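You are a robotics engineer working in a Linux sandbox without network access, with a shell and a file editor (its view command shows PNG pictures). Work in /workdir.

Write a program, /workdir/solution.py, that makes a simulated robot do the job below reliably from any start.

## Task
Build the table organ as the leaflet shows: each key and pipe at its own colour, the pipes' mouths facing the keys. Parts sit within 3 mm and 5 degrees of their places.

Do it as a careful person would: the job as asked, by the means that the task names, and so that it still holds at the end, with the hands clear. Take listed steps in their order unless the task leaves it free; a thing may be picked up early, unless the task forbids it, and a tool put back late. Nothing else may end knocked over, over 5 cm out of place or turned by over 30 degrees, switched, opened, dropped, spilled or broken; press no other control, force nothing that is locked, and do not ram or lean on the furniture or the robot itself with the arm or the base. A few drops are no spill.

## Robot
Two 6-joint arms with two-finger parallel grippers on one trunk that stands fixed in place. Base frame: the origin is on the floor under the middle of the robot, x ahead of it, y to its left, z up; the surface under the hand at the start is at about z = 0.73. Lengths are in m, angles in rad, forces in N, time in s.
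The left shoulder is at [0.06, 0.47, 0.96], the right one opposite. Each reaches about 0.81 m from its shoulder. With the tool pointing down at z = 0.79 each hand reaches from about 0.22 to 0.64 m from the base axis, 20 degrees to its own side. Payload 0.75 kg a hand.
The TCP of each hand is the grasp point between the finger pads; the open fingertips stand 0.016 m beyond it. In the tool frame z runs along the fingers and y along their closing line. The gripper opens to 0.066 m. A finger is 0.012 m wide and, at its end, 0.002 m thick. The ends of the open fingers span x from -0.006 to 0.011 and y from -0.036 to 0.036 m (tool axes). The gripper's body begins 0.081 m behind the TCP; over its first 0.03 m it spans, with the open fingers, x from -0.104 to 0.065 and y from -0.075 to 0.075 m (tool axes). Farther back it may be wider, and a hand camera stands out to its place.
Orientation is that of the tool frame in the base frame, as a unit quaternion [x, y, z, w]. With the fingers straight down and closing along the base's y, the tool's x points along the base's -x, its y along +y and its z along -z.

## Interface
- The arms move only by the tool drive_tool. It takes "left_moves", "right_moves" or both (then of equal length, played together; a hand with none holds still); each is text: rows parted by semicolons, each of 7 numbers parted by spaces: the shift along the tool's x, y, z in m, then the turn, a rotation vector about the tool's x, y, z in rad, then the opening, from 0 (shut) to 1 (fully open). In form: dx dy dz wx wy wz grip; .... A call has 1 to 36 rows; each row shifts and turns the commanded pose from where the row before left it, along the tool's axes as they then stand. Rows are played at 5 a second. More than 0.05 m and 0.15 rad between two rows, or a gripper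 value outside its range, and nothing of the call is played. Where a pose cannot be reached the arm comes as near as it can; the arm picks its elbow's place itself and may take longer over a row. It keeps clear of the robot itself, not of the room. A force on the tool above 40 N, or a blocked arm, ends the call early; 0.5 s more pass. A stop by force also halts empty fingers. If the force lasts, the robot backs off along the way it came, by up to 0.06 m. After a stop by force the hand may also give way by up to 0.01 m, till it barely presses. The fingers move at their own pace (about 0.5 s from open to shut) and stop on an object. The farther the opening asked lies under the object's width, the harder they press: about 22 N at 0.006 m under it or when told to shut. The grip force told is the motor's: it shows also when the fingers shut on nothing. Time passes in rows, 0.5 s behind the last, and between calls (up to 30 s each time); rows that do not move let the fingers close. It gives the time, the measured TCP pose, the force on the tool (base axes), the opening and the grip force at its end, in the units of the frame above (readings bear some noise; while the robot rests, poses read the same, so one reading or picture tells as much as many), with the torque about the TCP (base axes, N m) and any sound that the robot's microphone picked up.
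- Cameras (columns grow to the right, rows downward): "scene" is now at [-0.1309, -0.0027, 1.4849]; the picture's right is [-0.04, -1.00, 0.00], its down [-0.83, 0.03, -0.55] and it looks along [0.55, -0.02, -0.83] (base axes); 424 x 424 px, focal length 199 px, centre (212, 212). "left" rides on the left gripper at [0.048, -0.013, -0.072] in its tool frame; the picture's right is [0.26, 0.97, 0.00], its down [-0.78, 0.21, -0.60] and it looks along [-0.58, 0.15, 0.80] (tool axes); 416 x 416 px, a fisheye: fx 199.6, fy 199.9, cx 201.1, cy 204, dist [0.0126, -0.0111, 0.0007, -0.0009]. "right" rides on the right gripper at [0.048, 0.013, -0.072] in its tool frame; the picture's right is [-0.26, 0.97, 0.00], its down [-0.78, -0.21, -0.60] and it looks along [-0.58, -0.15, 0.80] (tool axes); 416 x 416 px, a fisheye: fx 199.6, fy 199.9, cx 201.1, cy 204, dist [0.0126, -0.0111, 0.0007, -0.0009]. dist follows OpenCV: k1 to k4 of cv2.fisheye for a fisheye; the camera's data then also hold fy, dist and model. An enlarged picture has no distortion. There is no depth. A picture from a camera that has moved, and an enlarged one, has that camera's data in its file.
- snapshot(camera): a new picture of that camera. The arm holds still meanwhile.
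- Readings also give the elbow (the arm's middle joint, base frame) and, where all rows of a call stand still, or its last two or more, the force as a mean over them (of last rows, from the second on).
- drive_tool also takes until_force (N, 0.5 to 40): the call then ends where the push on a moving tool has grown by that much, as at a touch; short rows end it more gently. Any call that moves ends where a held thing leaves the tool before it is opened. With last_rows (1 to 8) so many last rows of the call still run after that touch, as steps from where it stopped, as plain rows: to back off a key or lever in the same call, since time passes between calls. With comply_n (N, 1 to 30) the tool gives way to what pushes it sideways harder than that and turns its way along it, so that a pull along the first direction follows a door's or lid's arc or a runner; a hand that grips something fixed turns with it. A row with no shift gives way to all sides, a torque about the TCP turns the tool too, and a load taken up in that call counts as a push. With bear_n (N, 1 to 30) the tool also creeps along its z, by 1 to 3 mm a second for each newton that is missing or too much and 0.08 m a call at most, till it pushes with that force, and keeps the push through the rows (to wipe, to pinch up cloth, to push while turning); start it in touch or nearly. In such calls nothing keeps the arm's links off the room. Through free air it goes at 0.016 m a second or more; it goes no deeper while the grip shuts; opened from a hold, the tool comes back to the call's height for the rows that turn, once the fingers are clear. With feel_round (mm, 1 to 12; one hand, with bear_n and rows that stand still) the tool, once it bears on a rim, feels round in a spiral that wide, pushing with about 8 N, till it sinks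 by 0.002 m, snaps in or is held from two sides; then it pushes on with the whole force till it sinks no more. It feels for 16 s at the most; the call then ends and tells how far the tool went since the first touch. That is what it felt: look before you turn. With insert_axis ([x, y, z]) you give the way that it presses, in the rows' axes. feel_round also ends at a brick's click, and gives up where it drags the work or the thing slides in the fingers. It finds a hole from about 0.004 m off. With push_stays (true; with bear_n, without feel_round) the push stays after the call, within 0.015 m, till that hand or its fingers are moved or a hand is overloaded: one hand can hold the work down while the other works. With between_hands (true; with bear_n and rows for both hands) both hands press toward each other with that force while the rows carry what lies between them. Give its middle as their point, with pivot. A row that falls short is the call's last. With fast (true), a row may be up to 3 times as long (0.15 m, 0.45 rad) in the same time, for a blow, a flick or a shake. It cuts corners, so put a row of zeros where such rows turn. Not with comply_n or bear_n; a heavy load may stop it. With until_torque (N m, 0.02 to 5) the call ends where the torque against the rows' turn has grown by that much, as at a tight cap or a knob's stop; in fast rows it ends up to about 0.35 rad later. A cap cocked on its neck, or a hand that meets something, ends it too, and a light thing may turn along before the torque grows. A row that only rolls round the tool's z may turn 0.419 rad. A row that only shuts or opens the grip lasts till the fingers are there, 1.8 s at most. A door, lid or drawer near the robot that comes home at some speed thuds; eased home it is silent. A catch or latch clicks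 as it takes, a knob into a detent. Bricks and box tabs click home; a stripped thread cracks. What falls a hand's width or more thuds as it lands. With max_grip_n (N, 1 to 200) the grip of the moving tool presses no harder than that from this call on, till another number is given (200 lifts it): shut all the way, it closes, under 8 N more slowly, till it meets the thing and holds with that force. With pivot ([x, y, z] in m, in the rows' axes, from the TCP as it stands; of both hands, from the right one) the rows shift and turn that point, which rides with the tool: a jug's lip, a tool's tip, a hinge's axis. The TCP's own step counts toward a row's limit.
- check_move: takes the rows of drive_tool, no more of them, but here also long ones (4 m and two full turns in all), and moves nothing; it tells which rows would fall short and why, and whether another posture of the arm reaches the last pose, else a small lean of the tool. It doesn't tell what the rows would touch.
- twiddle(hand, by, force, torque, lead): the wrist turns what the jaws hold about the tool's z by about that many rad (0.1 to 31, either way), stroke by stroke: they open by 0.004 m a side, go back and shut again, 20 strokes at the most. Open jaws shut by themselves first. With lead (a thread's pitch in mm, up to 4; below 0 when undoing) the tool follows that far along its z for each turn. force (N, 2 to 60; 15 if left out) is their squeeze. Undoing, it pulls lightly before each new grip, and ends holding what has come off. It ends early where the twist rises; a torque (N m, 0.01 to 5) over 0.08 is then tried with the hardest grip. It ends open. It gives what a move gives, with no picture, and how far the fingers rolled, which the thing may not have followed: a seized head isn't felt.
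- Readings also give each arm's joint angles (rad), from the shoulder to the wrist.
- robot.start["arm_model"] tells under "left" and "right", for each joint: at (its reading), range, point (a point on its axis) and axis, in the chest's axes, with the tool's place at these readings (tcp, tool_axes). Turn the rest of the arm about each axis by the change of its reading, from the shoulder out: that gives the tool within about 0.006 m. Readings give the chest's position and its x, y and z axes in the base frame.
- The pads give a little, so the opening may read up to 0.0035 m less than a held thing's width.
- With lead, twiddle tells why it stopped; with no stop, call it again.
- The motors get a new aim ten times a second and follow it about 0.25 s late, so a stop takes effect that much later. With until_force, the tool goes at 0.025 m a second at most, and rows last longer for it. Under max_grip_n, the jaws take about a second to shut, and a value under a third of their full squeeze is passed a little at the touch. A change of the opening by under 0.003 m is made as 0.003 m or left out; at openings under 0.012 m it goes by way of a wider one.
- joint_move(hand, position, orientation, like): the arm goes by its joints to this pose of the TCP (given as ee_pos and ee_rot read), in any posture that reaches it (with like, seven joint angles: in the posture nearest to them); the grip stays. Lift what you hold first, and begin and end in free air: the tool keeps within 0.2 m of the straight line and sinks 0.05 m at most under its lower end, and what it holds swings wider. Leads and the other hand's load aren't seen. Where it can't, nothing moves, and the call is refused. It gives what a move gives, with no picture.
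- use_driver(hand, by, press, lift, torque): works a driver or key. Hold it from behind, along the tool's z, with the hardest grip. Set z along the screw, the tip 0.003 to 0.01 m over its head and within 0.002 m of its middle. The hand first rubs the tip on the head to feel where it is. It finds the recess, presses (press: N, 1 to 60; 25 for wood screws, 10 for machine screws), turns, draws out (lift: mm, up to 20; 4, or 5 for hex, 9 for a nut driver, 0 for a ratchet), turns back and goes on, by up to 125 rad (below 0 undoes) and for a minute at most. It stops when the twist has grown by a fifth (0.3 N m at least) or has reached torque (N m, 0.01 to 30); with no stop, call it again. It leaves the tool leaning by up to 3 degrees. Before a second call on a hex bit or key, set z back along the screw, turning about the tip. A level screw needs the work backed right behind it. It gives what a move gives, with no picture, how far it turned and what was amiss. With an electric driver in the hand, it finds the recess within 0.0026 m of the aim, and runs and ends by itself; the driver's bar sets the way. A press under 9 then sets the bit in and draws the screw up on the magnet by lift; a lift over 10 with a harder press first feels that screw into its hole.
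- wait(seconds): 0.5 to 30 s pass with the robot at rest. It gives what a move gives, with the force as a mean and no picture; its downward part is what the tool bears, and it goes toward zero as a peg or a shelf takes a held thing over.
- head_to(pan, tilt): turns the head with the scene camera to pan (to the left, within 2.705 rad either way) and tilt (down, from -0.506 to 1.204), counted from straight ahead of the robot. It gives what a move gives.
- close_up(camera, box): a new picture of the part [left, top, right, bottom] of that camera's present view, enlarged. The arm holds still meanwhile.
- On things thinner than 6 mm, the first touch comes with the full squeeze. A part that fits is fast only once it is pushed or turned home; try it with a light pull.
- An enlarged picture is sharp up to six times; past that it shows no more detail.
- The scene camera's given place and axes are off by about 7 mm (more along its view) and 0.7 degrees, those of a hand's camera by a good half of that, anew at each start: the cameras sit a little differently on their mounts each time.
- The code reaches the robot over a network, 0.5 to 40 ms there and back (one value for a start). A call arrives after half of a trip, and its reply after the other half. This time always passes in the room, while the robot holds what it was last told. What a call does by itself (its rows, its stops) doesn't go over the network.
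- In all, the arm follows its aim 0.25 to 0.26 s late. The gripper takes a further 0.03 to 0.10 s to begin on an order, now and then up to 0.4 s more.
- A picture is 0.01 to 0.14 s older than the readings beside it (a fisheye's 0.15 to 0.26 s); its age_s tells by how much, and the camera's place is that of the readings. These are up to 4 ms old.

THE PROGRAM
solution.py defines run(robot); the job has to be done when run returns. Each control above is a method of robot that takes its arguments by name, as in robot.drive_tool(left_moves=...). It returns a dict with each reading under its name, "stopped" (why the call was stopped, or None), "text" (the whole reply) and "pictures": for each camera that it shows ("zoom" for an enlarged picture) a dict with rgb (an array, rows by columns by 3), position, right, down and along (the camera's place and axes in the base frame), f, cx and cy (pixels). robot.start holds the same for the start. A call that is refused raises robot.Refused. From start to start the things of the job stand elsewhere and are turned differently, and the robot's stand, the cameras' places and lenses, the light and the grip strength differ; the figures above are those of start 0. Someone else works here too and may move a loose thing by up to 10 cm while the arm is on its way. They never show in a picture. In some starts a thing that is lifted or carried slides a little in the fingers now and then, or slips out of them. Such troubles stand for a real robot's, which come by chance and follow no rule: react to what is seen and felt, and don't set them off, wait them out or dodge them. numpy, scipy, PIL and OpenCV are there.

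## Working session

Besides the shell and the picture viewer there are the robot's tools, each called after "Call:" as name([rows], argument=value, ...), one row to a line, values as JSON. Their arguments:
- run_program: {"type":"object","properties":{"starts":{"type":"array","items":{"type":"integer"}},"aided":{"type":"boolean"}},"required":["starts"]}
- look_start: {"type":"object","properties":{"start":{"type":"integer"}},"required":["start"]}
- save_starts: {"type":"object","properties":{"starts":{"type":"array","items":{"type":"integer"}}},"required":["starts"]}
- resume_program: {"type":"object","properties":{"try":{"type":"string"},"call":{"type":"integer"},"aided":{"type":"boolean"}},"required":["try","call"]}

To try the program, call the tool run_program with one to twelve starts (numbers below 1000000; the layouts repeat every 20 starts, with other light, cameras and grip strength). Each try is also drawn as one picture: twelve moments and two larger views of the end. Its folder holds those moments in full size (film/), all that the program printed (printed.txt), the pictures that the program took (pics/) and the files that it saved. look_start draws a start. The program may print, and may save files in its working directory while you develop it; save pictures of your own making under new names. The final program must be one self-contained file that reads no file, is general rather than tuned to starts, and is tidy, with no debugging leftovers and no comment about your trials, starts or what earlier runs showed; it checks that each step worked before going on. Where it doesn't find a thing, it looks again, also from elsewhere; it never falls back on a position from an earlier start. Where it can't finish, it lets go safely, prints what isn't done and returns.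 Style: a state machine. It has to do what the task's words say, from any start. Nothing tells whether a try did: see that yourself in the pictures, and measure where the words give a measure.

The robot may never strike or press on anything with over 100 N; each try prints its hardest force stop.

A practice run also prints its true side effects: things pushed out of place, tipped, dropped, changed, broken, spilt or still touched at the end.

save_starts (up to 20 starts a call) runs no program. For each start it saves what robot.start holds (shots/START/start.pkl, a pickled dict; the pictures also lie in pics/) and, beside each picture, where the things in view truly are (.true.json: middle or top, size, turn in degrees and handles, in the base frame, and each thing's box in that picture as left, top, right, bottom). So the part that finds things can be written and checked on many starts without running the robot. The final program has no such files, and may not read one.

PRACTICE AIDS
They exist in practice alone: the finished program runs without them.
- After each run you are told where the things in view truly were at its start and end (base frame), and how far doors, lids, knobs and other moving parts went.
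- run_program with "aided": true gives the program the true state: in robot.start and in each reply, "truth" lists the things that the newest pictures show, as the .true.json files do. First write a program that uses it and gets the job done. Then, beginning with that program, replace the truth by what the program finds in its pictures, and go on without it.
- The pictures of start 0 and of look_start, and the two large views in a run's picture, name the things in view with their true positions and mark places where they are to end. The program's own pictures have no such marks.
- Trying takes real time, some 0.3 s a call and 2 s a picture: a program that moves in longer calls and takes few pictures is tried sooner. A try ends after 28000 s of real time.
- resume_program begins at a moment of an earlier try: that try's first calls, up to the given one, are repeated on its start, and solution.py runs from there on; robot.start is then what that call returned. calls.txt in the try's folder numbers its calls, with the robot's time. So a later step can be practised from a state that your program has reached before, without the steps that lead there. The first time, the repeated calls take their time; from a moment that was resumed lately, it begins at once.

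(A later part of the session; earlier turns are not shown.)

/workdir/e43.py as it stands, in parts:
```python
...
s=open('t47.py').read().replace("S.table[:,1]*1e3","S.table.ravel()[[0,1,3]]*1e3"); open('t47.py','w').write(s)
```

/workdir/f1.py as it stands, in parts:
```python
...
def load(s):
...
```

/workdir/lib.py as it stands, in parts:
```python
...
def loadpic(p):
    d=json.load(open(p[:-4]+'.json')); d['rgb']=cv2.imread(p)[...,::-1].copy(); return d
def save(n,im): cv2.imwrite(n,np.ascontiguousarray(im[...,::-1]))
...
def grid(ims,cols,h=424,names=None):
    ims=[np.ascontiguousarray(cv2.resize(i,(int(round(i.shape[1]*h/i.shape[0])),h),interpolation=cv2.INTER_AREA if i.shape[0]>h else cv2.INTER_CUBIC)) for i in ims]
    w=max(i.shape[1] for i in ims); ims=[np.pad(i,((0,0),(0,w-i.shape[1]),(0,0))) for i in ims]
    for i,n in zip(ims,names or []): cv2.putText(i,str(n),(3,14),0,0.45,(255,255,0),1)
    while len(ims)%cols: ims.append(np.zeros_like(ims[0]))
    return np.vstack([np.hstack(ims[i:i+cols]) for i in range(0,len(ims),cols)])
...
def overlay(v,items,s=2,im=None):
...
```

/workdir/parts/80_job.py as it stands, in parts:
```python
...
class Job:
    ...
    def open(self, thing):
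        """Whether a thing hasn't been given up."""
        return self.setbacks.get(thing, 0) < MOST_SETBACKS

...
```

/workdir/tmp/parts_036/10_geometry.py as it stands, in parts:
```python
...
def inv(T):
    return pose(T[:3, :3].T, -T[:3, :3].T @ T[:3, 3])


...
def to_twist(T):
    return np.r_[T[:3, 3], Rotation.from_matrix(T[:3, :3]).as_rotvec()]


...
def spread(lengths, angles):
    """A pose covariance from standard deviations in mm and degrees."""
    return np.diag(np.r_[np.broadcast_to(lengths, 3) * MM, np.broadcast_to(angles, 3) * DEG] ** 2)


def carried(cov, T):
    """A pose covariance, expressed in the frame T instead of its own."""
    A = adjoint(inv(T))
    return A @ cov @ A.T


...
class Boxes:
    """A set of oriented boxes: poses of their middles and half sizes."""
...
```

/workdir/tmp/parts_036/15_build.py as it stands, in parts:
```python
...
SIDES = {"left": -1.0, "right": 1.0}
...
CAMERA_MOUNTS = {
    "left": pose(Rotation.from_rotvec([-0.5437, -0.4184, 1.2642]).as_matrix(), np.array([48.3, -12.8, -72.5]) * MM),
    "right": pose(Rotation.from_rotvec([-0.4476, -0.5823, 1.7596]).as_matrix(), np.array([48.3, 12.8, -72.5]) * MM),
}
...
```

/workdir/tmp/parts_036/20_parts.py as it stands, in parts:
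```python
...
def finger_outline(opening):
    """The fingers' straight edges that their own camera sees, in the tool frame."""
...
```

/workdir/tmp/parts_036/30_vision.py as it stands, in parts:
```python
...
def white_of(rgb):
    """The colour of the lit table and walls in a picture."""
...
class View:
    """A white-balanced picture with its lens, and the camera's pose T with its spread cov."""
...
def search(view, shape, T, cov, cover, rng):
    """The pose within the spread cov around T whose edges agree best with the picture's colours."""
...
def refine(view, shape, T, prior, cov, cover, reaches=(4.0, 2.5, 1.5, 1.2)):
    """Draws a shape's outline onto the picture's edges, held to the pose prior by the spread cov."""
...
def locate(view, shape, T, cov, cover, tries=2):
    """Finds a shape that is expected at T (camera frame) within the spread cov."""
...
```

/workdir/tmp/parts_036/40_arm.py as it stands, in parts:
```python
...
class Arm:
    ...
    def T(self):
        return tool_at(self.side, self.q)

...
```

```bash
cd /workdir && head -6 lib.py && cat > t65.py <<'P'
# mount fits over runs: t65.py glob
exec(open('lib.py').read())
import os,re
def calib_pics(run):
    L=pickle.load(open(run+'/log.pkl','rb')); end=int(re.search(r'calibrated \[(\d+)\]',open(run+'/full.txt').read()).group(1))
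    pc=[int(l.split()[0]) for l in open(run+'/calls.txt') if l.split()[-1] in('snapshot','close_up')]
    pf=[f for f in sorted(glob.glob(run+'/pics/*.png'),key=lambda f:int(os.path.basename(f).split('_')[0])) if not os.path.basename(f).startswith('000')]
    out={}
    for side in SIDES:
        ps=[loadpic(run+'/pics/000_%s.png'%side)]+[loadpic(f) for n,f in zip(pc,pf) if n<=end and side in os.path.basename(f)]
        out[side]=(ps,L['fits'][0]['white'][side])
    return out
def mview(ps,white):
    light=np.max([p['rgb'] for p in ps],0)/white
    return View({**ps[0],'rgb':np.interp(light,(0.42,1),(0.22,1))},1)
if __name__=='__main__':
    run=sys.argv[1]; C=calib_pics(run); ims=[]
    for side in SIDES:
        v=mview(*C[side]); T=inv(CAMERA_MOUNTS[side]); sh=finger_outline(0.066); cov=carried(spread((2.3,2.3,5),0.25),T)
        f=locate(v,sh,T,cov,Boxes(),tries=4); print(side,f.share,f.found,f.surprise,to_twist(T@inv(f.T))*1e3)
        rng=np.random.default_rng(5)
        for k in range(6):
            g=refine(v,sh,search(v,sh,T,cov,Boxes(),rng),T,cov,Boxes()); print('   ',round(g.share,2),g.found,round(g.surprise,1),to_twist(T@inv(g.T))*1e3)
        ims.append(overlay(v,[(sh,f.T)],1.8))
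    save('tmp/show.png',np.hstack(ims))
P
python t65.py runs/036_start232
```

```text
import numpy as np, cv2, pickle, json, glob, time, sys
from scipy.spatial.transform import Rotation
for _f in sorted(glob.glob('/workdir/parts/*.py')):
    exec(compile(open(_f).read(),_f,'exec'))
np.set_printoptions(suppress=True,linewidth=200)
J6=[0,1,3,4,5,6]
left 0.9736842105263158 148 1.4258850004467485 [-2.01237736 -0.50889321  1.74774347  1.97053676 -0.04893064 -2.33278169]
    0.97 148 1.4 [-2.01174589 -0.5058141   1.7436518   1.99438963 -0.06021785 -2.33894443]
    0.97 148 1.4 [-2.01214496 -0.50844894  1.74663137  1.96924198 -0.06243451 -2.34656329]
    0.97 148 1.4 [-2.01241292 -0.50966087  1.74825963  1.96459385 -0.04802243 -2.33615843]
    0.97 148 1.4 [-2.01154248 -0.50826913  1.74599204  1.9775135  -0.06159071 -2.33719257]
    0.97 148 1.4 [-2.01168118 -0.50767736  1.74595174  1.97726491 -0.06119719 -2.33501654]
    0.97 148 1.4 [-2.01123206 -0.50835219  1.7460936   1.96800228 -0.06039337 -2.33136374]
right 0.9338235294117647 127 15.965559033221552 [-2.50744159 -8.2336859  -6.42763324  1.83959303 -1.34684455 -0.10922007]
    0.93 125 15.9 [-2.52092375 -8.21377912 -6.46080845  1.85709561 -1.29098783 -0.23356233]
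    0.93 125 15.9 [-2.51542437 -8.21873492 -6.45579403  1.85900264 -1.33258609 -0.16417416]
    0.93 125 15.9 [-2.51748559 -8.21253113 -6.46352777  1.86845131 -1.32423541 -0.21286091]
    0.93 126 15.9 [-2.51562504 -8.21908236 -6.45408176  1.8545772  -1.31526027 -0.16366755]
    0.93 125 15.9 [-2.52072387 -8.21053611 -6.46295667  1.86522483 -1.30390489 -0.24740804]
    0.93 125 15.9 [-2.51430302 -8.21910402 -6.45442914  1.8730601  -1.3462136  -0.17502073]
```

View /workdir/tmp/show.png

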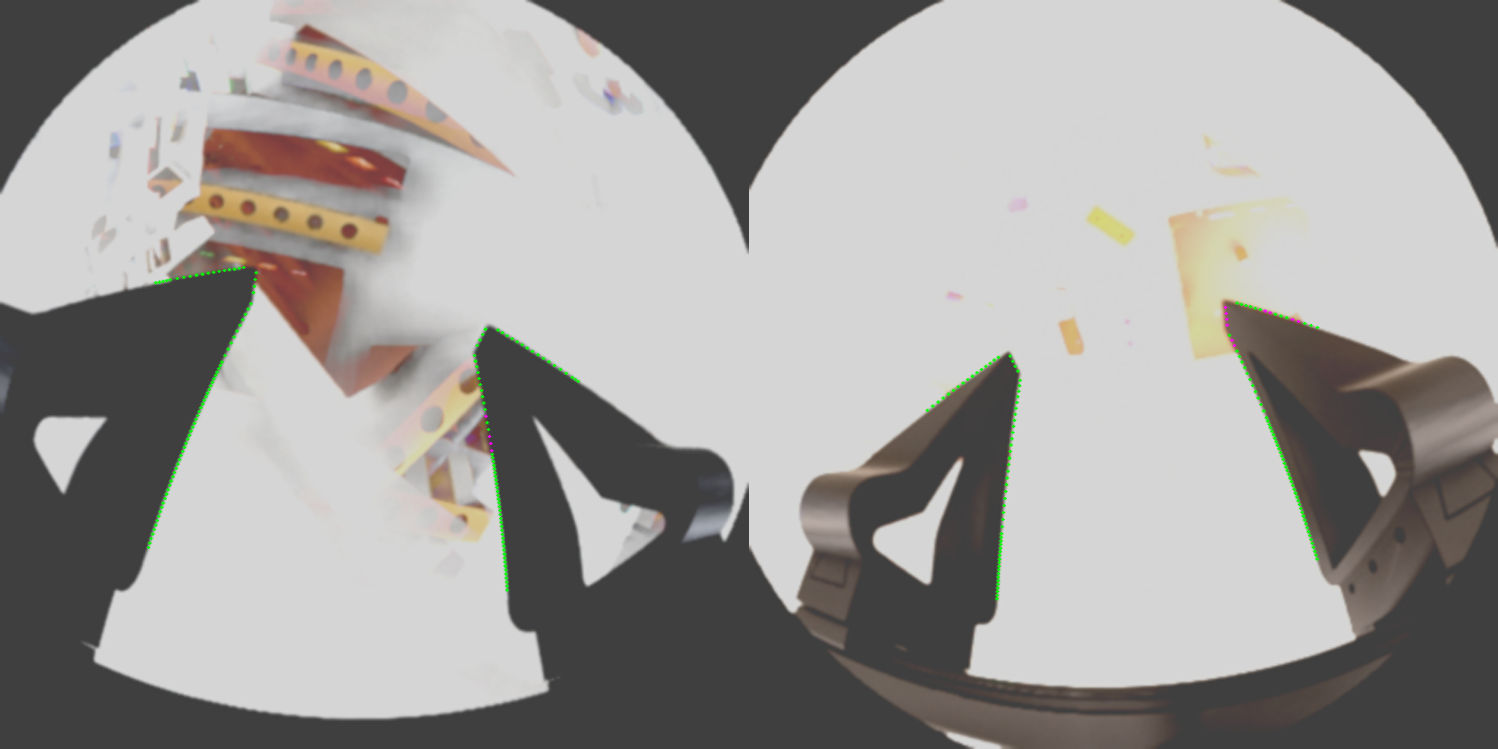

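```bash
cd /workdir && cat > tmp/a.py <<'P'
exec(open('t65.py').read().split("if __name__=='__main__'")[0])
run='runs/036_start232'; C=calib_pics(run)
for s in SIDES: print(s,C[s][1],[white_of(p['rgb']) for p in C[s][0]])
ims=[C['right'][0][0]['rgb'],C['right'][0][1]['rgb'],C['left'][0][0]['rgb']]+[loadpic(f)['rgb'] for f in sorted(glob.glob(run+'/pics/*right.png'),key=lambda f:int(os.path.basename(f).split('_')[0]))[7:10]]
save('tmp/show.png',grid(ims,3,480))
P
python tmp/a.py
```

```text
left [202. 196. 188.] [array([202., 196., 188.]), array([223., 216., 207.]), array([209., 202., 194.]), array([211., 205., 196.]), array([218., 211., 203.])]
right [255. 255. 255.] [array([255., 255., 255.]), array([255., 255., 255.]), array([255., 255., 255.]), array([255., 255., 255.]), array([255., 255., 255.]), array([255., 255., 255.]), array([255., 255., 255.])]
```

View /workdir/tmp/show.png

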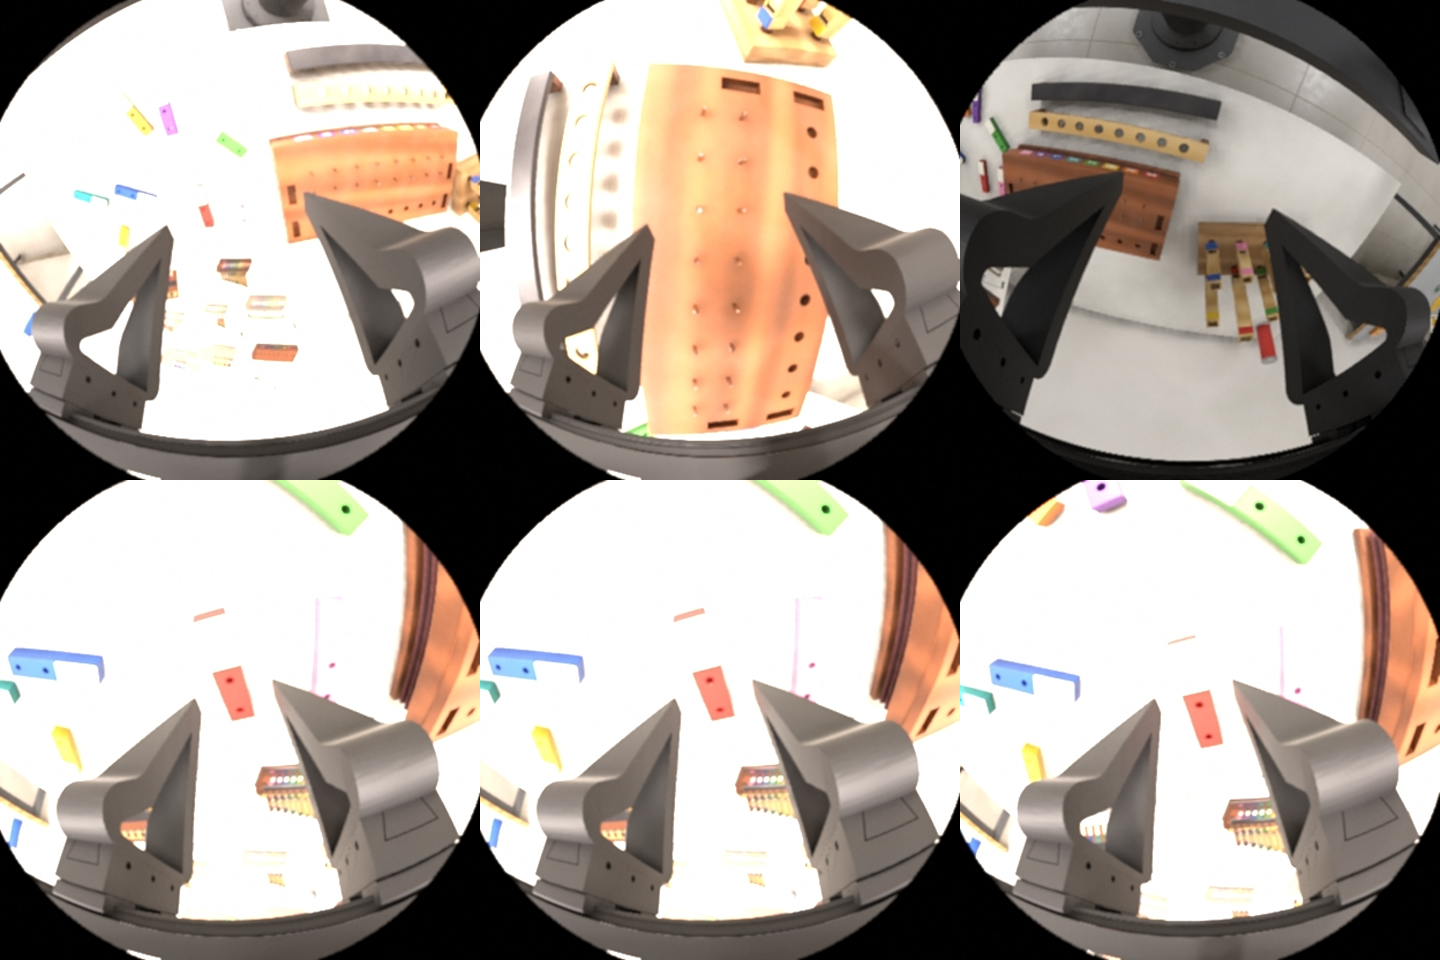

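```bash
cd /workdir && cat > t66.py <<'P'
# exposure of the start pictures over all runs and shots
exec(open('lib.py').read())
import os,re
seen={}
for d in sorted(glob.glob('runs/*_start*'))+sorted(glob.glob('shots/*')):
    n=int(re.search(r'(\d+)$',d).group(1))
    if n in seen: continue
    fs={c:glob.glob(d+'/pics/000_%s.png'%c) for c in('scene','left','right')}
    if not all(fs.values()): continue
    row=[]
    for c,f in fs.items():
        im=cv2.imread(f[0])[...,::-1]; row.append((white_of(im).mean(),(im.max(2)>=254).mean()))
    seen[n]=row
A=np.array(list(seen.values())); print(len(A))
for k,c in enumerate(('scene','left','right')):
    print(c,np.percentile(A[:,k,0],[0,2,10,50,90,98,100]).round(0),np.sort(A[:,k,1])[-8:].round(2))
print([(n,np.round(r,2).tolist()) for n,r in seen.items() if max(x[1] for x in r)>0.05 or min(x[0] for x in r)<150])
P
python t66.py; ls shots | wc -l
```

```text
116
scene [160. 167. 180. 198. 223. 245. 250.] [0.02 0.03 0.03 0.08 0.1  0.11 0.11 0.13]
left [158. 160. 172. 191. 218. 231. 239.] [0.01 0.01 0.01 0.01 0.01 0.02 0.02 0.14]
right [157. 165. 173. 196. 225. 246. 255.] [0.04 0.04 0.05 0.07 0.08 0.19 0.2  0.55]
[(44, [[224.67, 0.03], [239.0, 0.14], [224.67, 0.01]]), (47, [[247.67, 0.13], [230.33, 0.01], [224.0, 0.0]]), (51, [[220.33, 0.02], [193.0, 0.0], [243.33, 0.08]]), (54, [[242.0, 0.08], [231.0, 0.0], [233.67, 0.01]]), (107, [[198.67, 0.0], [201.67, 0.0], [237.0, 0.07]]), (114, [[189.0, 0.0], [195.67, 0.0], [255.0, 0.2]]), (189, [[213.67, 0.01], [193.33, 0.0], [247.67, 0.19]]), (204, [[250.0, 0.11], [206.33, 0.0], [190.67, 0.0]]), (211, [[240.67, 0.11], [208.67, 0.0], [200.0, 0.0]]), (232, [[204.67, 0.0], [195.33, 0.0], [255.0, 0.55]]), (16, [[245.67, 0.1], [215.67, 0.0], [201.33, 0.0]])]
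20
```

Call:
save_starts(starts=[1000,1001,1002,1003,1004,1005,1006,1007,1008,1009,1010,1011,1012,1013,1014,1015,1016,1017,1018,1019])

```text
shots/1000: start.pkl, pics/000_scene.true.json, pics/000_right.true.json, pics/000_left.true.json
shots/1001: start.pkl, pics/000_scene.true.json, pics/000_right.true.json, pics/000_left.true.json
shots/1002: start.pkl, pics/000_scene.true.json, pics/000_right.true.json, pics/000_left.true.json
shots/1003: start.pkl, pics/000_scene.true.json, pics/000_right.true.json, pics/000_left.true.json
shots/1004: start.pkl, pics/000_scene.true.json, pics/000_right.true.json, pics/000_left.true.json
shots/1005: start.pkl, pics/000_scene.true.json, pics/000_right.true.json, pics/000_left.true.json
shots/1006: start.pkl, pics/000_scene.true.json, pics/000_right.true.json, pics/000_left.true.json
shots/1007: start.pkl, pics/000_scene.true.json, pics/000_right.true.json, pics/000_left.true.json
shots/1008: start.pkl, pics/000_scene.true.json, pics/000_right.true.json, pics/000_left.true.json
shots/1009: start.pkl, pics/000_scene.true.json, pics/000_right.true.json, pics/000_left.true.json
shots/1010: start.pkl, pics/000_scene.true.json, pics/000_right.true.json, pics/000_left.true.json
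shots/1011: start.pkl, pics/000_scene.true.json, pics/000_right.true.json, pics/000_left.true.json
shots/1012: start.pkl, pics/000_scene.true.json, pics/000_right.true.json, pics/000_left.true.json
shots/1013: start.pkl, pics/000_scene.true.json, pics/000_right.true.json, pics/000_left.true.json
shots/1014: start.pkl, pics/000_scene.true.json, pics/000_right.true.json, pics/000_left.true.json
shots/1015: start.pkl, pics/000_scene.true.json, pics/000_right.true.json, pics/000_left.true.json
shots/1016: start.pkl, pics/000_scene.true.json, pics/000_right.true.json, pics/000_left.true.json
shots/1017: start.pkl, pics/000_scene.true.json, pics/000_right.true.json, pics/000_left.true.json
shots/1018: start.pkl, pics/000_scene.true.json, pics/000_right.true.json, pics/000_left.true.json
shots/1019: start.pkl, pics/000_scene.true.json, pics/000_right.true.json, pics/000_left.true.json
```

Call:
save_starts(starts=[1020,1021,1022,1023,1024,1025,1026,1027,1028,1029,1030,1031,1032,1033,1034,1035,1036,1037,1038,1039])

```text
shots/1020: start.pkl, pics/000_scene.true.json, pics/000_right.true.json, pics/000_left.true.json
shots/1021: start.pkl, pics/000_scene.true.json, pics/000_right.true.json, pics/000_left.true.json
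shots/1022: start.pkl, pics/000_scene.true.json, pics/000_right.true.json, pics/000_left.true.json
shots/1023: start.pkl, pics/000_scene.true.json, pics/000_right.true.json, pics/000_left.true.json
shots/1024: start.pkl, pics/000_scene.true.json, pics/000_right.true.json, pics/000_left.true.json
shots/1025: start.pkl, pics/000_scene.true.json, pics/000_right.true.json, pics/000_left.true.json
shots/1026: start.pkl, pics/000_scene.true.json, pics/000_right.true.json, pics/000_left.true.json
shots/1027: start.pkl, pics/000_scene.true.json, pics/000_right.true.json, pics/000_left.true.json
shots/1028: start.pkl, pics/000_scene.true.json, pics/000_right.true.json, pics/000_left.true.json
shots/1029: start.pkl, pics/000_scene.true.json, pics/000_right.true.json, pics/000_left.true.json
shots/1030: start.pkl, pics/000_scene.true.json, pics/000_right.true.json, pics/000_left.true.json
shots/1031: start.pkl, pics/000_scene.true.json, pics/000_right.true.json, pics/000_left.true.json
shots/1032: start.pkl, pics/000_scene.true.json, pics/000_right.true.json, pics/000_left.true.json
shots/1033: start.pkl, pics/000_scene.true.json, pics/000_right.true.json, pics/000_left.true.json
shots/1034: start.pkl, pics/000_scene.true.json, pics/000_right.true.json, pics/000_left.true.json
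shots/1035: start.pkl, pics/000_scene.true.json, pics/000_right.true.json, pics/000_left.true.json
shots/1036: start.pkl, pics/000_scene.true.json, pics/000_right.true.json, pics/000_left.true.json
shots/1037: start.pkl, pics/000_scene.true.json, pics/000_right.true.json, pics/000_left.true.json
shots/1038: start.pkl, pics/000_scene.true.json, pics/000_right.true.json, pics/000_left.true.json
shots/1039: start.pkl, pics/000_scene.true.json, pics/000_right.true.json, pics/000_left.true.json
```

Call:
save_starts(starts=[1040,1041,1042,1043,1044,1045,1046,1047,1048,1049,1050,1051,1052,1053,1054,1055,1056,1057,1058,1059])

```text
shots/1040: start.pkl, pics/000_scene.true.json, pics/000_right.true.json, pics/000_left.true.json
shots/1041: start.pkl, pics/000_scene.true.json, pics/000_right.true.json, pics/000_left.true.json
shots/1042: start.pkl, pics/000_scene.true.json, pics/000_right.true.json, pics/000_left.true.json
shots/1043: start.pkl, pics/000_scene.true.json, pics/000_right.true.json, pics/000_left.true.json
shots/1044: start.pkl, pics/000_scene.true.json, pics/000_right.true.json, pics/000_left.true.json
shots/1045: start.pkl, pics/000_scene.true.json, pics/000_right.true.json, pics/000_left.true.json
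shots/1046: start.pkl, pics/000_scene.true.json, pics/000_right.true.json, pics/000_left.true.json
shots/1047: start.pkl, pics/000_scene.true.json, pics/000_right.true.json, pics/000_left.true.json
shots/1048: start.pkl, pics/000_scene.true.json, pics/000_right.true.json, pics/000_left.true.json
shots/1049: start.pkl, pics/000_scene.true.json, pics/000_right.true.json, pics/000_left.true.json
shots/1050: start.pkl, pics/000_scene.true.json, pics/000_right.true.json, pics/000_left.true.json
shots/1051: start.pkl, pics/000_scene.true.json, pics/000_right.true.json, pics/000_left.true.json
shots/1052: start.pkl, pics/000_scene.true.json, pics/000_right.true.json, pics/000_left.true.json
shots/1053: start.pkl, pics/000_scene.true.json, pics/000_right.true.json, pics/000_left.true.json
shots/1054: start.pkl, pics/000_scene.true.json, pics/000_right.true.json, pics/000_left.true.json
shots/1055: start.pkl, pics/000_scene.true.json, pics/000_right.true.json, pics/000_left.true.json
shots/1056: start.pkl, pics/000_scene.true.json, pics/000_right.true.json, pics/000_left.true.json
shots/1057: start.pkl, pics/000_scene.true.json, pics/000_right.true.json, pics/000_left.true.json
shots/1058: start.pkl, pics/000_scene.true.json, pics/000_right.true.json, pics/000_left.true.json
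shots/1059: start.pkl, pics/000_scene.true.json, pics/000_right.true.json, pics/000_left.true.json
```

Call:
save_starts(starts=[1060,1061,1062,1063,1064,1065,1066,1067,1068,1069,1070,1071,1072,1073,1074,1075,1076,1077,1078,1079])

```text
shots/1060: start.pkl, pics/000_scene.true.json, pics/000_right.true.json, pics/000_left.true.json
shots/1061: start.pkl, pics/000_scene.true.json, pics/000_right.true.json, pics/000_left.true.json
shots/1062: start.pkl, pics/000_scene.true.json, pics/000_right.true.json, pics/000_left.true.json
shots/1063: start.pkl, pics/000_scene.true.json, pics/000_right.true.json, pics/000_left.true.json
shots/1064: start.pkl, pics/000_scene.true.json, pics/000_right.true.json, pics/000_left.true.json
shots/1065: start.pkl, pics/000_scene.true.json, pics/000_right.true.json, pics/000_left.true.json
shots/1066: start.pkl, pics/000_scene.true.json, pics/000_right.true.json, pics/000_left.true.json
shots/1067: start.pkl, pics/000_scene.true.json, pics/000_right.true.json, pics/000_left.true.json
shots/1068: start.pkl, pics/000_scene.true.json, pics/000_right.true.json, pics/000_left.true.json
shots/1069: start.pkl, pics/000_scene.true.json, pics/000_right.true.json, pics/000_left.true.json
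shots/1070: start.pkl, pics/000_scene.true.json, pics/000_right.true.json, pics/000_left.true.json
shots/1071: start.pkl, pics/000_scene.true.json, pics/000_right.true.json, pics/000_left.true.json
shots/1072: start.pkl, pics/000_scene.true.json, pics/000_right.true.json, pics/000_left.true.json
shots/1073: start.pkl, pics/000_scene.true.json, pics/000_right.true.json, pics/000_left.true.json
shots/1074: start.pkl, pics/000_scene.true.json, pics/000_right.true.json, pics/000_left.true.json
shots/1075: start.pkl, pics/000_scene.true.json, pics/000_right.true.json, pics/000_left.true.json
shots/1076: start.pkl, pics/000_scene.true.json, pics/000_right.true.json, pics/000_left.true.json
shots/1077: start.pkl, pics/000_scene.true.json, pics/000_right.true.json, pics/000_left.true.json
shots/1078: start.pkl, pics/000_scene.true.json, pics/000_right.true.json, pics/000_left.true.json
shots/1079: start.pkl, pics/000_scene.true.json, pics/000_right.true.json, pics/000_left.true.json
```

Call:
save_starts(starts=[1080,1081,1082,1083,1084,1085,1086,1087,1088,1089,1090,1091,1092,1093,1094,1095,1096,1097,1098,1099])

```text
shots/1080: start.pkl, pics/000_scene.true.json, pics/000_right.true.json, pics/000_left.true.json
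shots/1081: start.pkl, pics/000_scene.true.json, pics/000_right.true.json, pics/000_left.true.json
shots/1082: start.pkl, pics/000_scene.true.json, pics/000_right.true.json, pics/000_left.true.json
shots/1083: start.pkl, pics/000_scene.true.json, pics/000_right.true.json, pics/000_left.true.json
shots/1084: start.pkl, pics/000_scene.true.json, pics/000_right.true.json, pics/000_left.true.json
shots/1085: start.pkl, pics/000_scene.true.json, pics/000_right.true.json, pics/000_left.true.json
shots/1086: start.pkl, pics/000_scene.true.json, pics/000_right.true.json, pics/000_left.true.json
shots/1087: start.pkl, pics/000_scene.true.json, pics/000_right.true.json, pics/000_left.true.json
shots/1088: start.pkl, pics/000_scene.true.json, pics/000_right.true.json, pics/000_left.true.json
shots/1089: start.pkl, pics/000_scene.true.json, pics/000_right.true.json, pics/000_left.true.json
shots/1090: start.pkl, pics/000_scene.true.json, pics/000_right.true.json, pics/000_left.true.json
shots/1091: start.pkl, pics/000_scene.true.json, pics/000_right.true.json, pics/000_left.true.json
shots/1092: start.pkl, pics/000_scene.true.json, pics/000_right.true.json, pics/000_left.true.json
shots/1093: start.pkl, pics/000_scene.true.json, pics/000_right.true.json, pics/000_left.true.json
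shots/1094: start.pkl, pics/000_scene.true.json, pics/000_right.true.json, pics/000_left.true.json
shots/1095: start.pkl, pics/000_scene.true.json, pics/000_right.true.json, pics/000_left.true.json
shots/1096: start.pkl, pics/000_scene.true.json, pics/000_right.true.json, pics/000_left.true.json
shots/1097: start.pkl, pics/000_scene.true.json, pics/000_right.true.json, pics/000_left.true.json
shots/1098: start.pkl, pics/000_scene.true.json, pics/000_right.true.json, pics/000_left.true.json
shots/1099: start.pkl, pics/000_scene.true.json, pics/000_right.true.json, pics/000_left.true.json
```

Call:
save_starts(starts=[1100,1101,1102,1103,1104,1105,1106,1107,1108,1109,1110,1111,1112,1113,1114,1115,1116,1117,1118,1119])

```text
shots/1100: start.pkl, pics/000_scene.true.json, pics/000_right.true.json, pics/000_left.true.json
shots/1101: start.pkl, pics/000_scene.true.json, pics/000_right.true.json, pics/000_left.true.json
shots/1102: start.pkl, pics/000_scene.true.json, pics/000_right.true.json, pics/000_left.true.json
shots/1103: start.pkl, pics/000_scene.true.json, pics/000_right.true.json, pics/000_left.true.json
shots/1104: start.pkl, pics/000_scene.true.json, pics/000_right.true.json, pics/000_left.true.json
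shots/1105: start.pkl, pics/000_scene.true.json, pics/000_right.true.json, pics/000_left.true.json
shots/1106: start.pkl, pics/000_scene.true.json, pics/000_right.true.json, pics/000_left.true.json
shots/1107: start.pkl, pics/000_scene.true.json, pics/000_right.true.json, pics/000_left.true.json
shots/1108: start.pkl, pics/000_scene.true.json, pics/000_right.true.json, pics/000_left.true.json
shots/1109: start.pkl, pics/000_scene.true.json, pics/000_right.true.json, pics/000_left.true.json
shots/1110: start.pkl, pics/000_scene.true.json, pics/000_right.true.json, pics/000_left.true.json
shots/1111: start.pkl, pics/000_scene.true.json, pics/000_right.true.json, pics/000_left.true.json
shots/1112: start.pkl, pics/000_scene.true.json, pics/000_right.true.json, pics/000_left.true.json
shots/1113: start.pkl, pics/000_scene.true.json, pics/000_right.true.json, pics/000_left.true.json
shots/1114: start.pkl, pics/000_scene.true.json, pics/000_right.true.json, pics/000_left.true.json
shots/1115: start.pkl, pics/000_scene.true.json, pics/000_right.true.json, pics/000_left.true.json
shots/1116: start.pkl, pics/000_scene.true.json, pics/000_right.true.json, pics/000_left.true.json
shots/1117: start.pkl, pics/000_scene.true.json, pics/000_right.true.json, pics/000_left.true.json
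shots/1118: start.pkl, pics/000_scene.true.json, pics/000_right.true.json, pics/000_left.true.json
shots/1119: start.pkl, pics/000_scene.true.json, pics/000_right.true.json, pics/000_left.true.json
```

Call:
save_starts(starts=[1120,1121,1122,1123,1124,1125,1126,1127,1128,1129,1130,1131,1132,1133,1134,1135,1136,1137,1138,1139])

```text
shots/1120: start.pkl, pics/000_scene.true.json, pics/000_right.true.json, pics/000_left.true.json
shots/1121: start.pkl, pics/000_scene.true.json, pics/000_right.true.json, pics/000_left.true.json
shots/1122: start.pkl, pics/000_scene.true.json, pics/000_right.true.json, pics/000_left.true.json
shots/1123: start.pkl, pics/000_scene.true.json, pics/000_right.true.json, pics/000_left.true.json
shots/1124: start.pkl, pics/000_scene.true.json, pics/000_right.true.json, pics/000_left.true.json
shots/1125: start.pkl, pics/000_scene.true.json, pics/000_right.true.json, pics/000_left.true.json
shots/1126: start.pkl, pics/000_scene.true.json, pics/000_right.true.json, pics/000_left.true.json
shots/1127: start.pkl, pics/000_scene.true.json, pics/000_right.true.json, pics/000_left.true.json
shots/1128: start.pkl, pics/000_scene.true.json, pics/000_right.true.json, pics/000_left.true.json
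shots/1129: start.pkl, pics/000_scene.true.json, pics/000_right.true.json, pics/000_left.true.json
shots/1130: start.pkl, pics/000_scene.true.json, pics/000_right.true.json, pics/000_left.true.json
shots/1131: start.pkl, pics/000_scene.true.json, pics/000_right.true.json, pics/000_left.true.json
shots/1132: start.pkl, pics/000_scene.true.json, pics/000_right.true.json, pics/000_left.true.json
shots/1133: start.pkl, pics/000_scene.true.json, pics/000_right.true.json, pics/000_left.true.json
shots/1134: start.pkl, pics/000_scene.true.json, pics/000_right.true.json, pics/000_left.true.json
shots/1135: start.pkl, pics/000_scene.true.json, pics/000_right.true.json, pics/000_left.true.json
shots/1136: start.pkl, pics/000_scene.true.json, pics/000_right.true.json, pics/000_left.true.json
shots/1137: start.pkl, pics/000_scene.true.json, pics/000_right.true.json, pics/000_left.true.json
shots/1138: start.pkl, pics/000_scene.true.json, pics/000_right.true.json, pics/000_left.true.json
shots/1139: start.pkl, pics/000_scene.true.json, pics/000_right.true.json, pics/000_left.true.json
```

```bash
cd /workdir && python t66.py | cut -c1-2500
```

```text
256
scene [156. 166. 179. 198. 223. 240. 252.] [0.03 0.04 0.08 0.1  0.11 0.11 0.13 0.39]
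left [149. 155. 170. 191. 216. 233. 250.] [0.02 0.02 0.02 0.05 0.06 0.14 0.15 0.19]
right [155. 161. 174. 196. 225. 247. 255.] [0.08 0.08 0.09 0.16 0.19 0.2  0.2  0.55]
[(44, [[224.67, 0.03], [239.0, 0.14], [224.67, 0.01]]), (47, [[247.67, 0.13], [230.33, 0.01], [224.0, 0.0]]), (51, [[220.33, 0.02], [193.0, 0.0], [243.33, 0.08]]), (54, [[242.0, 0.08], [231.0, 0.0], [233.67, 0.01]]), (107, [[198.67, 0.0], [201.67, 0.0], [237.0, 0.07]]), (114, [[189.0, 0.0], [195.67, 0.0], [255.0, 0.2]]), (189, [[213.67, 0.01], [193.33, 0.0], [247.67, 0.19]]), (204, [[250.0, 0.11], [206.33, 0.0], [190.67, 0.0]]), (211, [[240.67, 0.11], [208.67, 0.0], [200.0, 0.0]]), (232, [[204.67, 0.0], [195.33, 0.0], [255.0, 0.55]]), (1015, [[181.0, 0.0], [148.67, 0.0], [193.0, 0.0]]), (1030, [[225.33, 0.01], [202.0, 0.0], [254.0, 0.16]]), (1033, [[201.67, 0.0], [220.33, 0.0], [238.67, 0.07]]), (1037, [[230.67, 0.0], [249.67, 0.15], [240.0, 0.08]]), (1038, [[208.33, 0.01], [204.0, 0.0], [239.67, 0.07]]), (1044, [[193.67, 0.0], [220.33, 0.06], [209.67, 0.0]]), (1055, [[176.67, 0.0], [247.33, 0.19], [190.33, 0.0]]), (1068, [[216.67, 0.0], [186.0, 0.0], [254.67, 0.2]]), (1110, [[252.0, 0.39], [201.0, 0.0], [181.0, 0.0]]), (1114, [[188.0, 0.0], [149.0, 0.0], [157.33, 0.0]]), (1130, [[219.33, 0.0], [234.0, 0.05], [248.0, 0.09]]), (16, [[245.67, 0.1], [215.67, 0.0], [201.33, 0.0]])]
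```

```bash
cd /workdir && cat > tmp/a.py <<'P'
exec(open('lib.py').read())
fs=['shots/1110/pics/000_scene.png','shots/1068/pics/000_right.png','shots/1055/pics/000_left.png','shots/1114/pics/000_left.png','shots/1015/pics/000_left.png','shots/1030/pics/000_right.png']
save('tmp/show.png',grid([loadpic(f)['rgb'] for f in fs],3,480,[f.split('/')[1] for f in fs]))
rows=[]
for d in sorted(glob.glob('shots/*')):
    for c in('scene','left','right'):
        im=cv2.imread(d+'/pics/000_%s.png'%c)[...,::-1]; w=white_of(im); g=im.astype('f4').mean(2)
        hp=g-cv2.GaussianBlur(g,(0,0),1.5); m=(g>0.85*w.mean())&(g<250)
        gx=np.abs(cv2.Sobel(g,cv2.CV_32F,1,0,ksize=1)); g2=np.abs(cv2.Sobel(cv2.GaussianBlur(g,(0,0),2),cv2.CV_32F,1,0,ksize=1))
        rows.append((int(d.split('/')[1]),('scene','left','right').index(c),np.log(w[0]/w[2]),np.log(w[1]**2/w[0]/w[2]),1.48*np.median(np.abs(hp[m])),np.percentile(gx,99)/np.percentile(g2,99)))
R=np.array(rows)
for k in range(3):
    r=R[R[:,1]==k]; print(k)
    for j,n in((2,'r/b'),(3,'g'),(4,'noise'),(5,'sharp')): o=np.argsort(r[:,j]); print('  ',n,np.percentile(r[:,j],[0,2,50,98,100]).round(2),r[o[:2],0],r[o[-2:],0])
P
python tmp/a.py
```

```text
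0
   r/b [-0.09 -0.06  0.06  0.17  0.25] [1028. 1039.] [1051. 1082.]
   g [-0.03 -0.03  0.02  0.06  0.08] [1093. 1114.] [1067. 1056.]
   noise [0.75 0.78 1.45 2.44 2.52] [1011. 1132.] [   8. 1051.]
   sharp [2.24 2.34 3.26 4.28 4.31] [1044. 1047.] [1015. 1089.]
1
   r/b [-0.11 -0.03  0.06  0.14  0.27] [1000.   10.] [1009. 1015.]
   g [-0.1  -0.03  0.02  0.07  0.09] [1000. 1015.] [1051. 1033.]
   noise [0.7  0.74 1.31 2.37 2.55] [1002. 1069.] [1039.   17.]
   sharp [1.58 1.63 1.96 2.54 2.58] [1122. 1012.] [1063. 1041.]
2
   r/b [-0.19 -0.03  0.05  0.14  0.18] [   6. 1035.] [1022. 1082.]
   g [-0.04 -0.03  0.02  0.07  0.08] [1098. 1110.] [1085.    6.]
   noise [0.87 0.95 1.61 2.82 3.19] [1034.    8.] [1001. 1116.]
   sharp [1.57 1.68 2.1  2.68 2.86] [1096. 1025.] [ 3. 11.]
```

View /workdir/tmp/show.png

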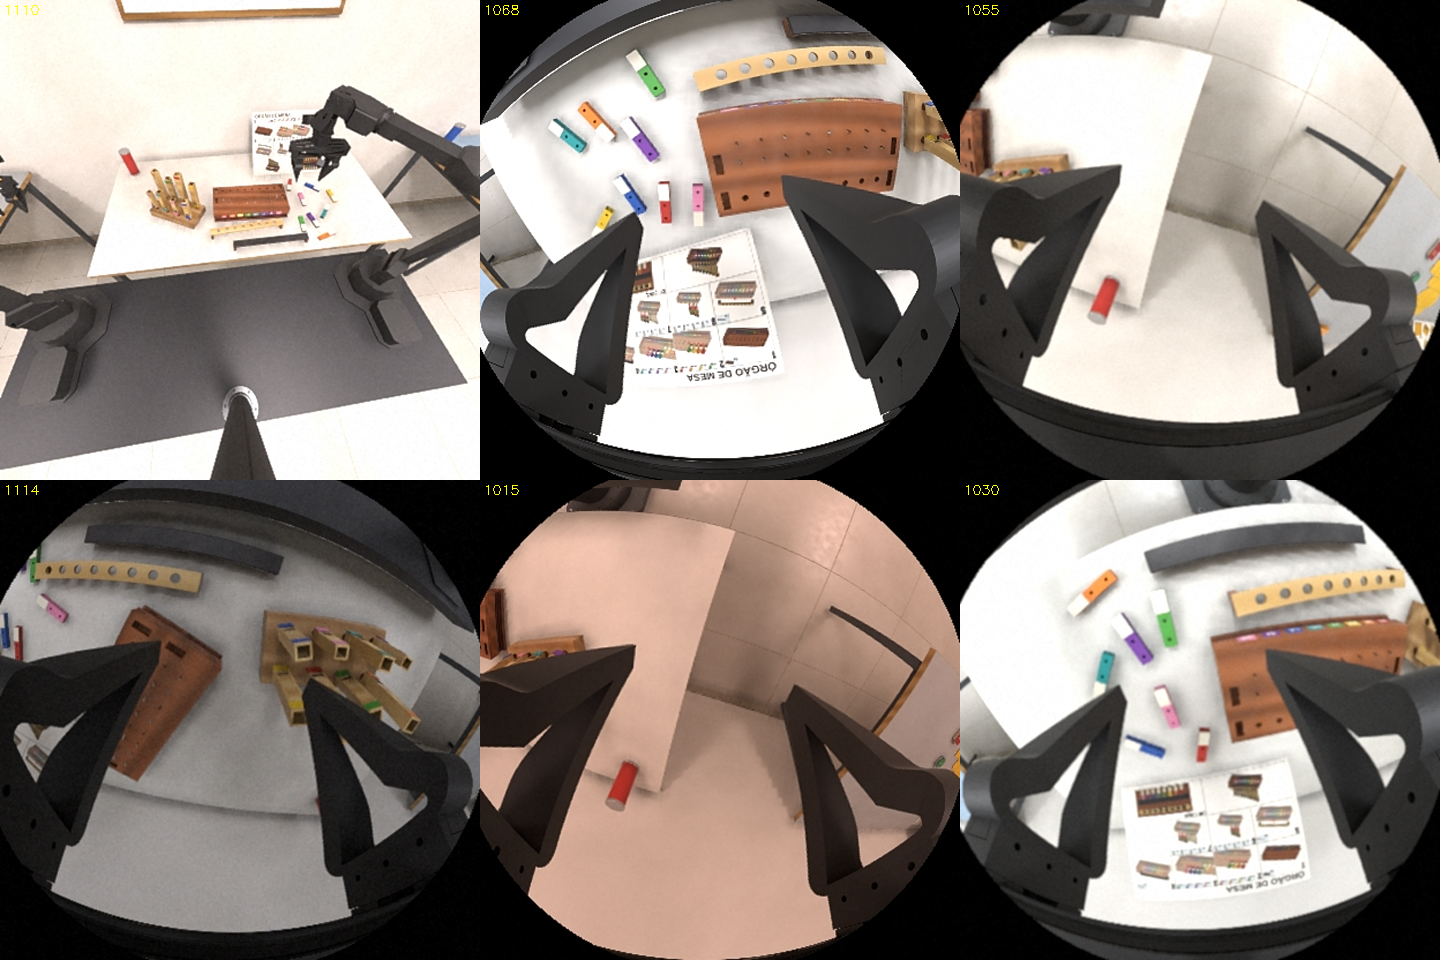

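```bash
cd /workdir && cat parts/00_head.py; sed -n 1,60p parts/20_parts.py; cat > tmp/a.py <<'P'
exec(open('t65.py').read().split("if __name__=='__main__'")[0])
def white2(rgb):
    p=np.asarray(rgb)[::3,::3].reshape(-1,3).astype(float)+1
    p=p[p.sum(1)>0.5*np.percentile(p.sum(1),95)]
    hue=p/p.sum(1,keepdims=True)
    p=p[np.abs(hue-np.median(hue,0)).max(1)<0.025]
    lo,hi=np.percentile(p.sum(1),[55,90])
    return np.median(p[(p.sum(1)>=lo)&(p.sum(1)<=hi)],0)-1
rows=[]
for d in sorted(glob.glob('shots/*')):
    for c in('scene','left','right'):
        p=loadpic(d+'/pics/000_%s.png'%c); w=white_of(p['rgb']); w2=white2(p['rgb'])
        if np.abs(w-w2).max()>3: print(d,c,w,w2)
        if c!='scene':
            v=mview([p],w2); T=inv(CAMERA_MOUNTS[c]); f=locate(v,finger_outline(.066),T,carried(spread((2.3,2.3,5),0.25),T),Boxes(),tries=4); x=to_twist(T@inv(f.T))*1e3
            if np.hypot(*x[:2])>6 or abs(x[2])>11 or f.share<.5: print('   mount',d,c,'%.2f'%f.share,x.round(1),w2)
P
python tmp/a.py
```

```text
"""Builds the table organ in the leaflet's order: keys, key rail, pipe rack, tall pipes, short pipes.

The head camera finds the parts. The hand cameras measure each part against the fingers and against
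the chest, so that the soft arms are steered by what is seen. The job runs as a state machine.
"""
from copy import copy
from functools import cache
from itertools import permutations, product

import cv2
import numpy as np
from scipy.optimize import least_squares
from scipy.spatial.transform import Rotation
from scipy.stats import siegelslopes
# ---------------------------------------------------------------- the parts

PIXEL_ORIGIN = 0.5
FISHEYE_RIM = 1.02
LENS_ROOM = 0.014
HAND_SHADOW = ((0.06, 0.115), (0.85, 0.0))
EDGE_STEP = 1.0 * MM
EDGE_NOISE = 0.5
EDGE_RUN = 45

# Colour in percent of the table's white; its range in the two colour ratios, in shade and in glare.
VIVID = (0.13, 0.18, 0.55, 0.25)
PAINTS = {
    "red": ((85, 29, 27), VIVID), "orange": ((103, 57, 24), VIVID), "yellow": ((99, 86, 26), VIVID),
    "green": ((38, 74, 34), VIVID), "teal": ((22, 66, 68), (0.2, 0.16, 0.55, 0.25)),
    "blue": ((26, 43, 83), VIVID), "purple": ((55, 34, 75), VIVID), "pink": ((100, 62, 80), VIVID),
    "ivory": ((108, 106, 102), (0.07, 0.1, 0.55, 0.25)),
    "teak": ((66, 42, 30), (0.14, 0.18, 0.45, 0.3)),
    "pine": ((90, 76, 51), (0.08, 0.12, 0.5, 0.3)),
    "oak": ((68, 53, 37), (0.07, 0.1, 0.35, 0.2)),
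    "grey": ((85, 85, 85), (0.06, 0.1, 0.4, 0.12)),
    "black": ((22, 22, 23), (0.2, 0.18, 1.0, 0.5)),
    "hole": ((24, 13, 7), (0.5, 0.6, 1.5, 0.6)),
    "dark": ((22, 21, 20), (1.5, 1.5, 1.5, 0.6)),
    "bore": ((48, 39, 23), (0.15, 0.25, 0.9, 0.35)),
}
PAINT = {name: i for i, name in enumerate(PAINTS)}
BLACK = PAINT["black"]
COLOURS = list(PAINTS)[:8]


class Shape:
    """A part's solid boxes and its edges, each with the two faces that meet in it. Built in mm."""

    def __init__(self):
        self.rows, self.boxes = [], Boxes()

    def edge(self, a, b, faces, smooth=False):
        """faces: for each side its normal, its direction away from the edge, and its paint."""
        a, b = np.array(a) * MM, np.array(b) * MM
        length = np.linalg.norm(b - a)
        for rank, s in enumerate(np.arange(1.2 * MM, length - 1.1 * MM, EDGE_STEP)):
            self.rows.append((a + (b - a) * s / length, (b - a) / length, rank, faces, smooth))

    def solid(self, lo, hi):
        self.boxes += Boxes.of((np.array(lo) * MM, np.array(hi) * MM))

    def block(self, lo, hi, paint, omit=(), **face_paints):
        """A box with its edges; omit names faces (as "+z") whose edges don't show."""
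        self.solid(lo, hi)
        ends = np.array([lo, hi], float)
        for k in range(3):
            i, j = (k + 1) % 3, (k + 2) % 3
            for si, sj in ((0, 0), (0, 1), (1, 0), (1, 1)):
                names = ["-+"[si] + "xyz"[i], "-+"[sj] + "xyz"[j]]
                if set(names) & set(omit):
                    continue
                a, b = ends.copy()
                a[i] = b[i] = ends[si, i]
                a[j] = b[j] = ends[sj, j]
shots/1015 left [172. 143. 131.] [213. 171. 151.]
   mount shots/1024 right 0.99 [ 1.1 -7.4  5.6  1.7 -1.2  0.3] [198. 195. 194.]
   mount shots/1034 right 0.92 [-0.3  1.2 13.9 -1.  -2.  12.4] [191. 192. 189.]
   mount shots/1035 left 0.99 [-2.4 -6.  -5.2  3.   1.6 -5.7] [182. 179. 173.]
   mount shots/1051 right 0.95 [ 4.4 -5.5  0.5  3.6 -0.1 -3.7] [222. 217. 200.]
   mount shots/1065 left 0.94 [  1.1  -3.  -11.4   2.5   3.5   0.8] [180. 175. 168.]
   mount shots/1065 right 0.99 [ 5.1 -4.  -3.3  2.7  0.7  8.4] [214. 206. 198.]
   mount shots/1082 right 0.93 [ 6.4  3.4 -0.9 -2.7  2.3  3.4] [197. 181. 165.]
   mount shots/1090 left 0.97 [-5.4  2.8 -2.1  1.2 -3.2  0.3] [178. 182. 180.]
   mount shots/1111 right 0.91 [-4.  -4.9 -2.8  3.  -2.9  1.2] [209. 205. 198.]
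   mount shots/1113 left 0.79 [-5.3  3.6  2.1 -3.8 -1.1  1.3] [172. 171. 171.]
   mount shots/1129 left 0.98 [ 0.6 -4.6 14.5 -0.   1.   4.8] [193. 192. 180.]
   mount shots/1133 left 0.98 [ 5.4  3.1 -2.1 -2.2  0.8 -4.7] [171. 168. 163.]
   mount shots/1134 right 0.90 [-4.3 -4.6  1.1 -0.4 -3.3 -0.9] [197. 198. 190.]
   mount shots/19 left 0.97 [-4.8  4.2  1.1 -1.1 -0.6 -1.5] [187. 179. 169.]
```

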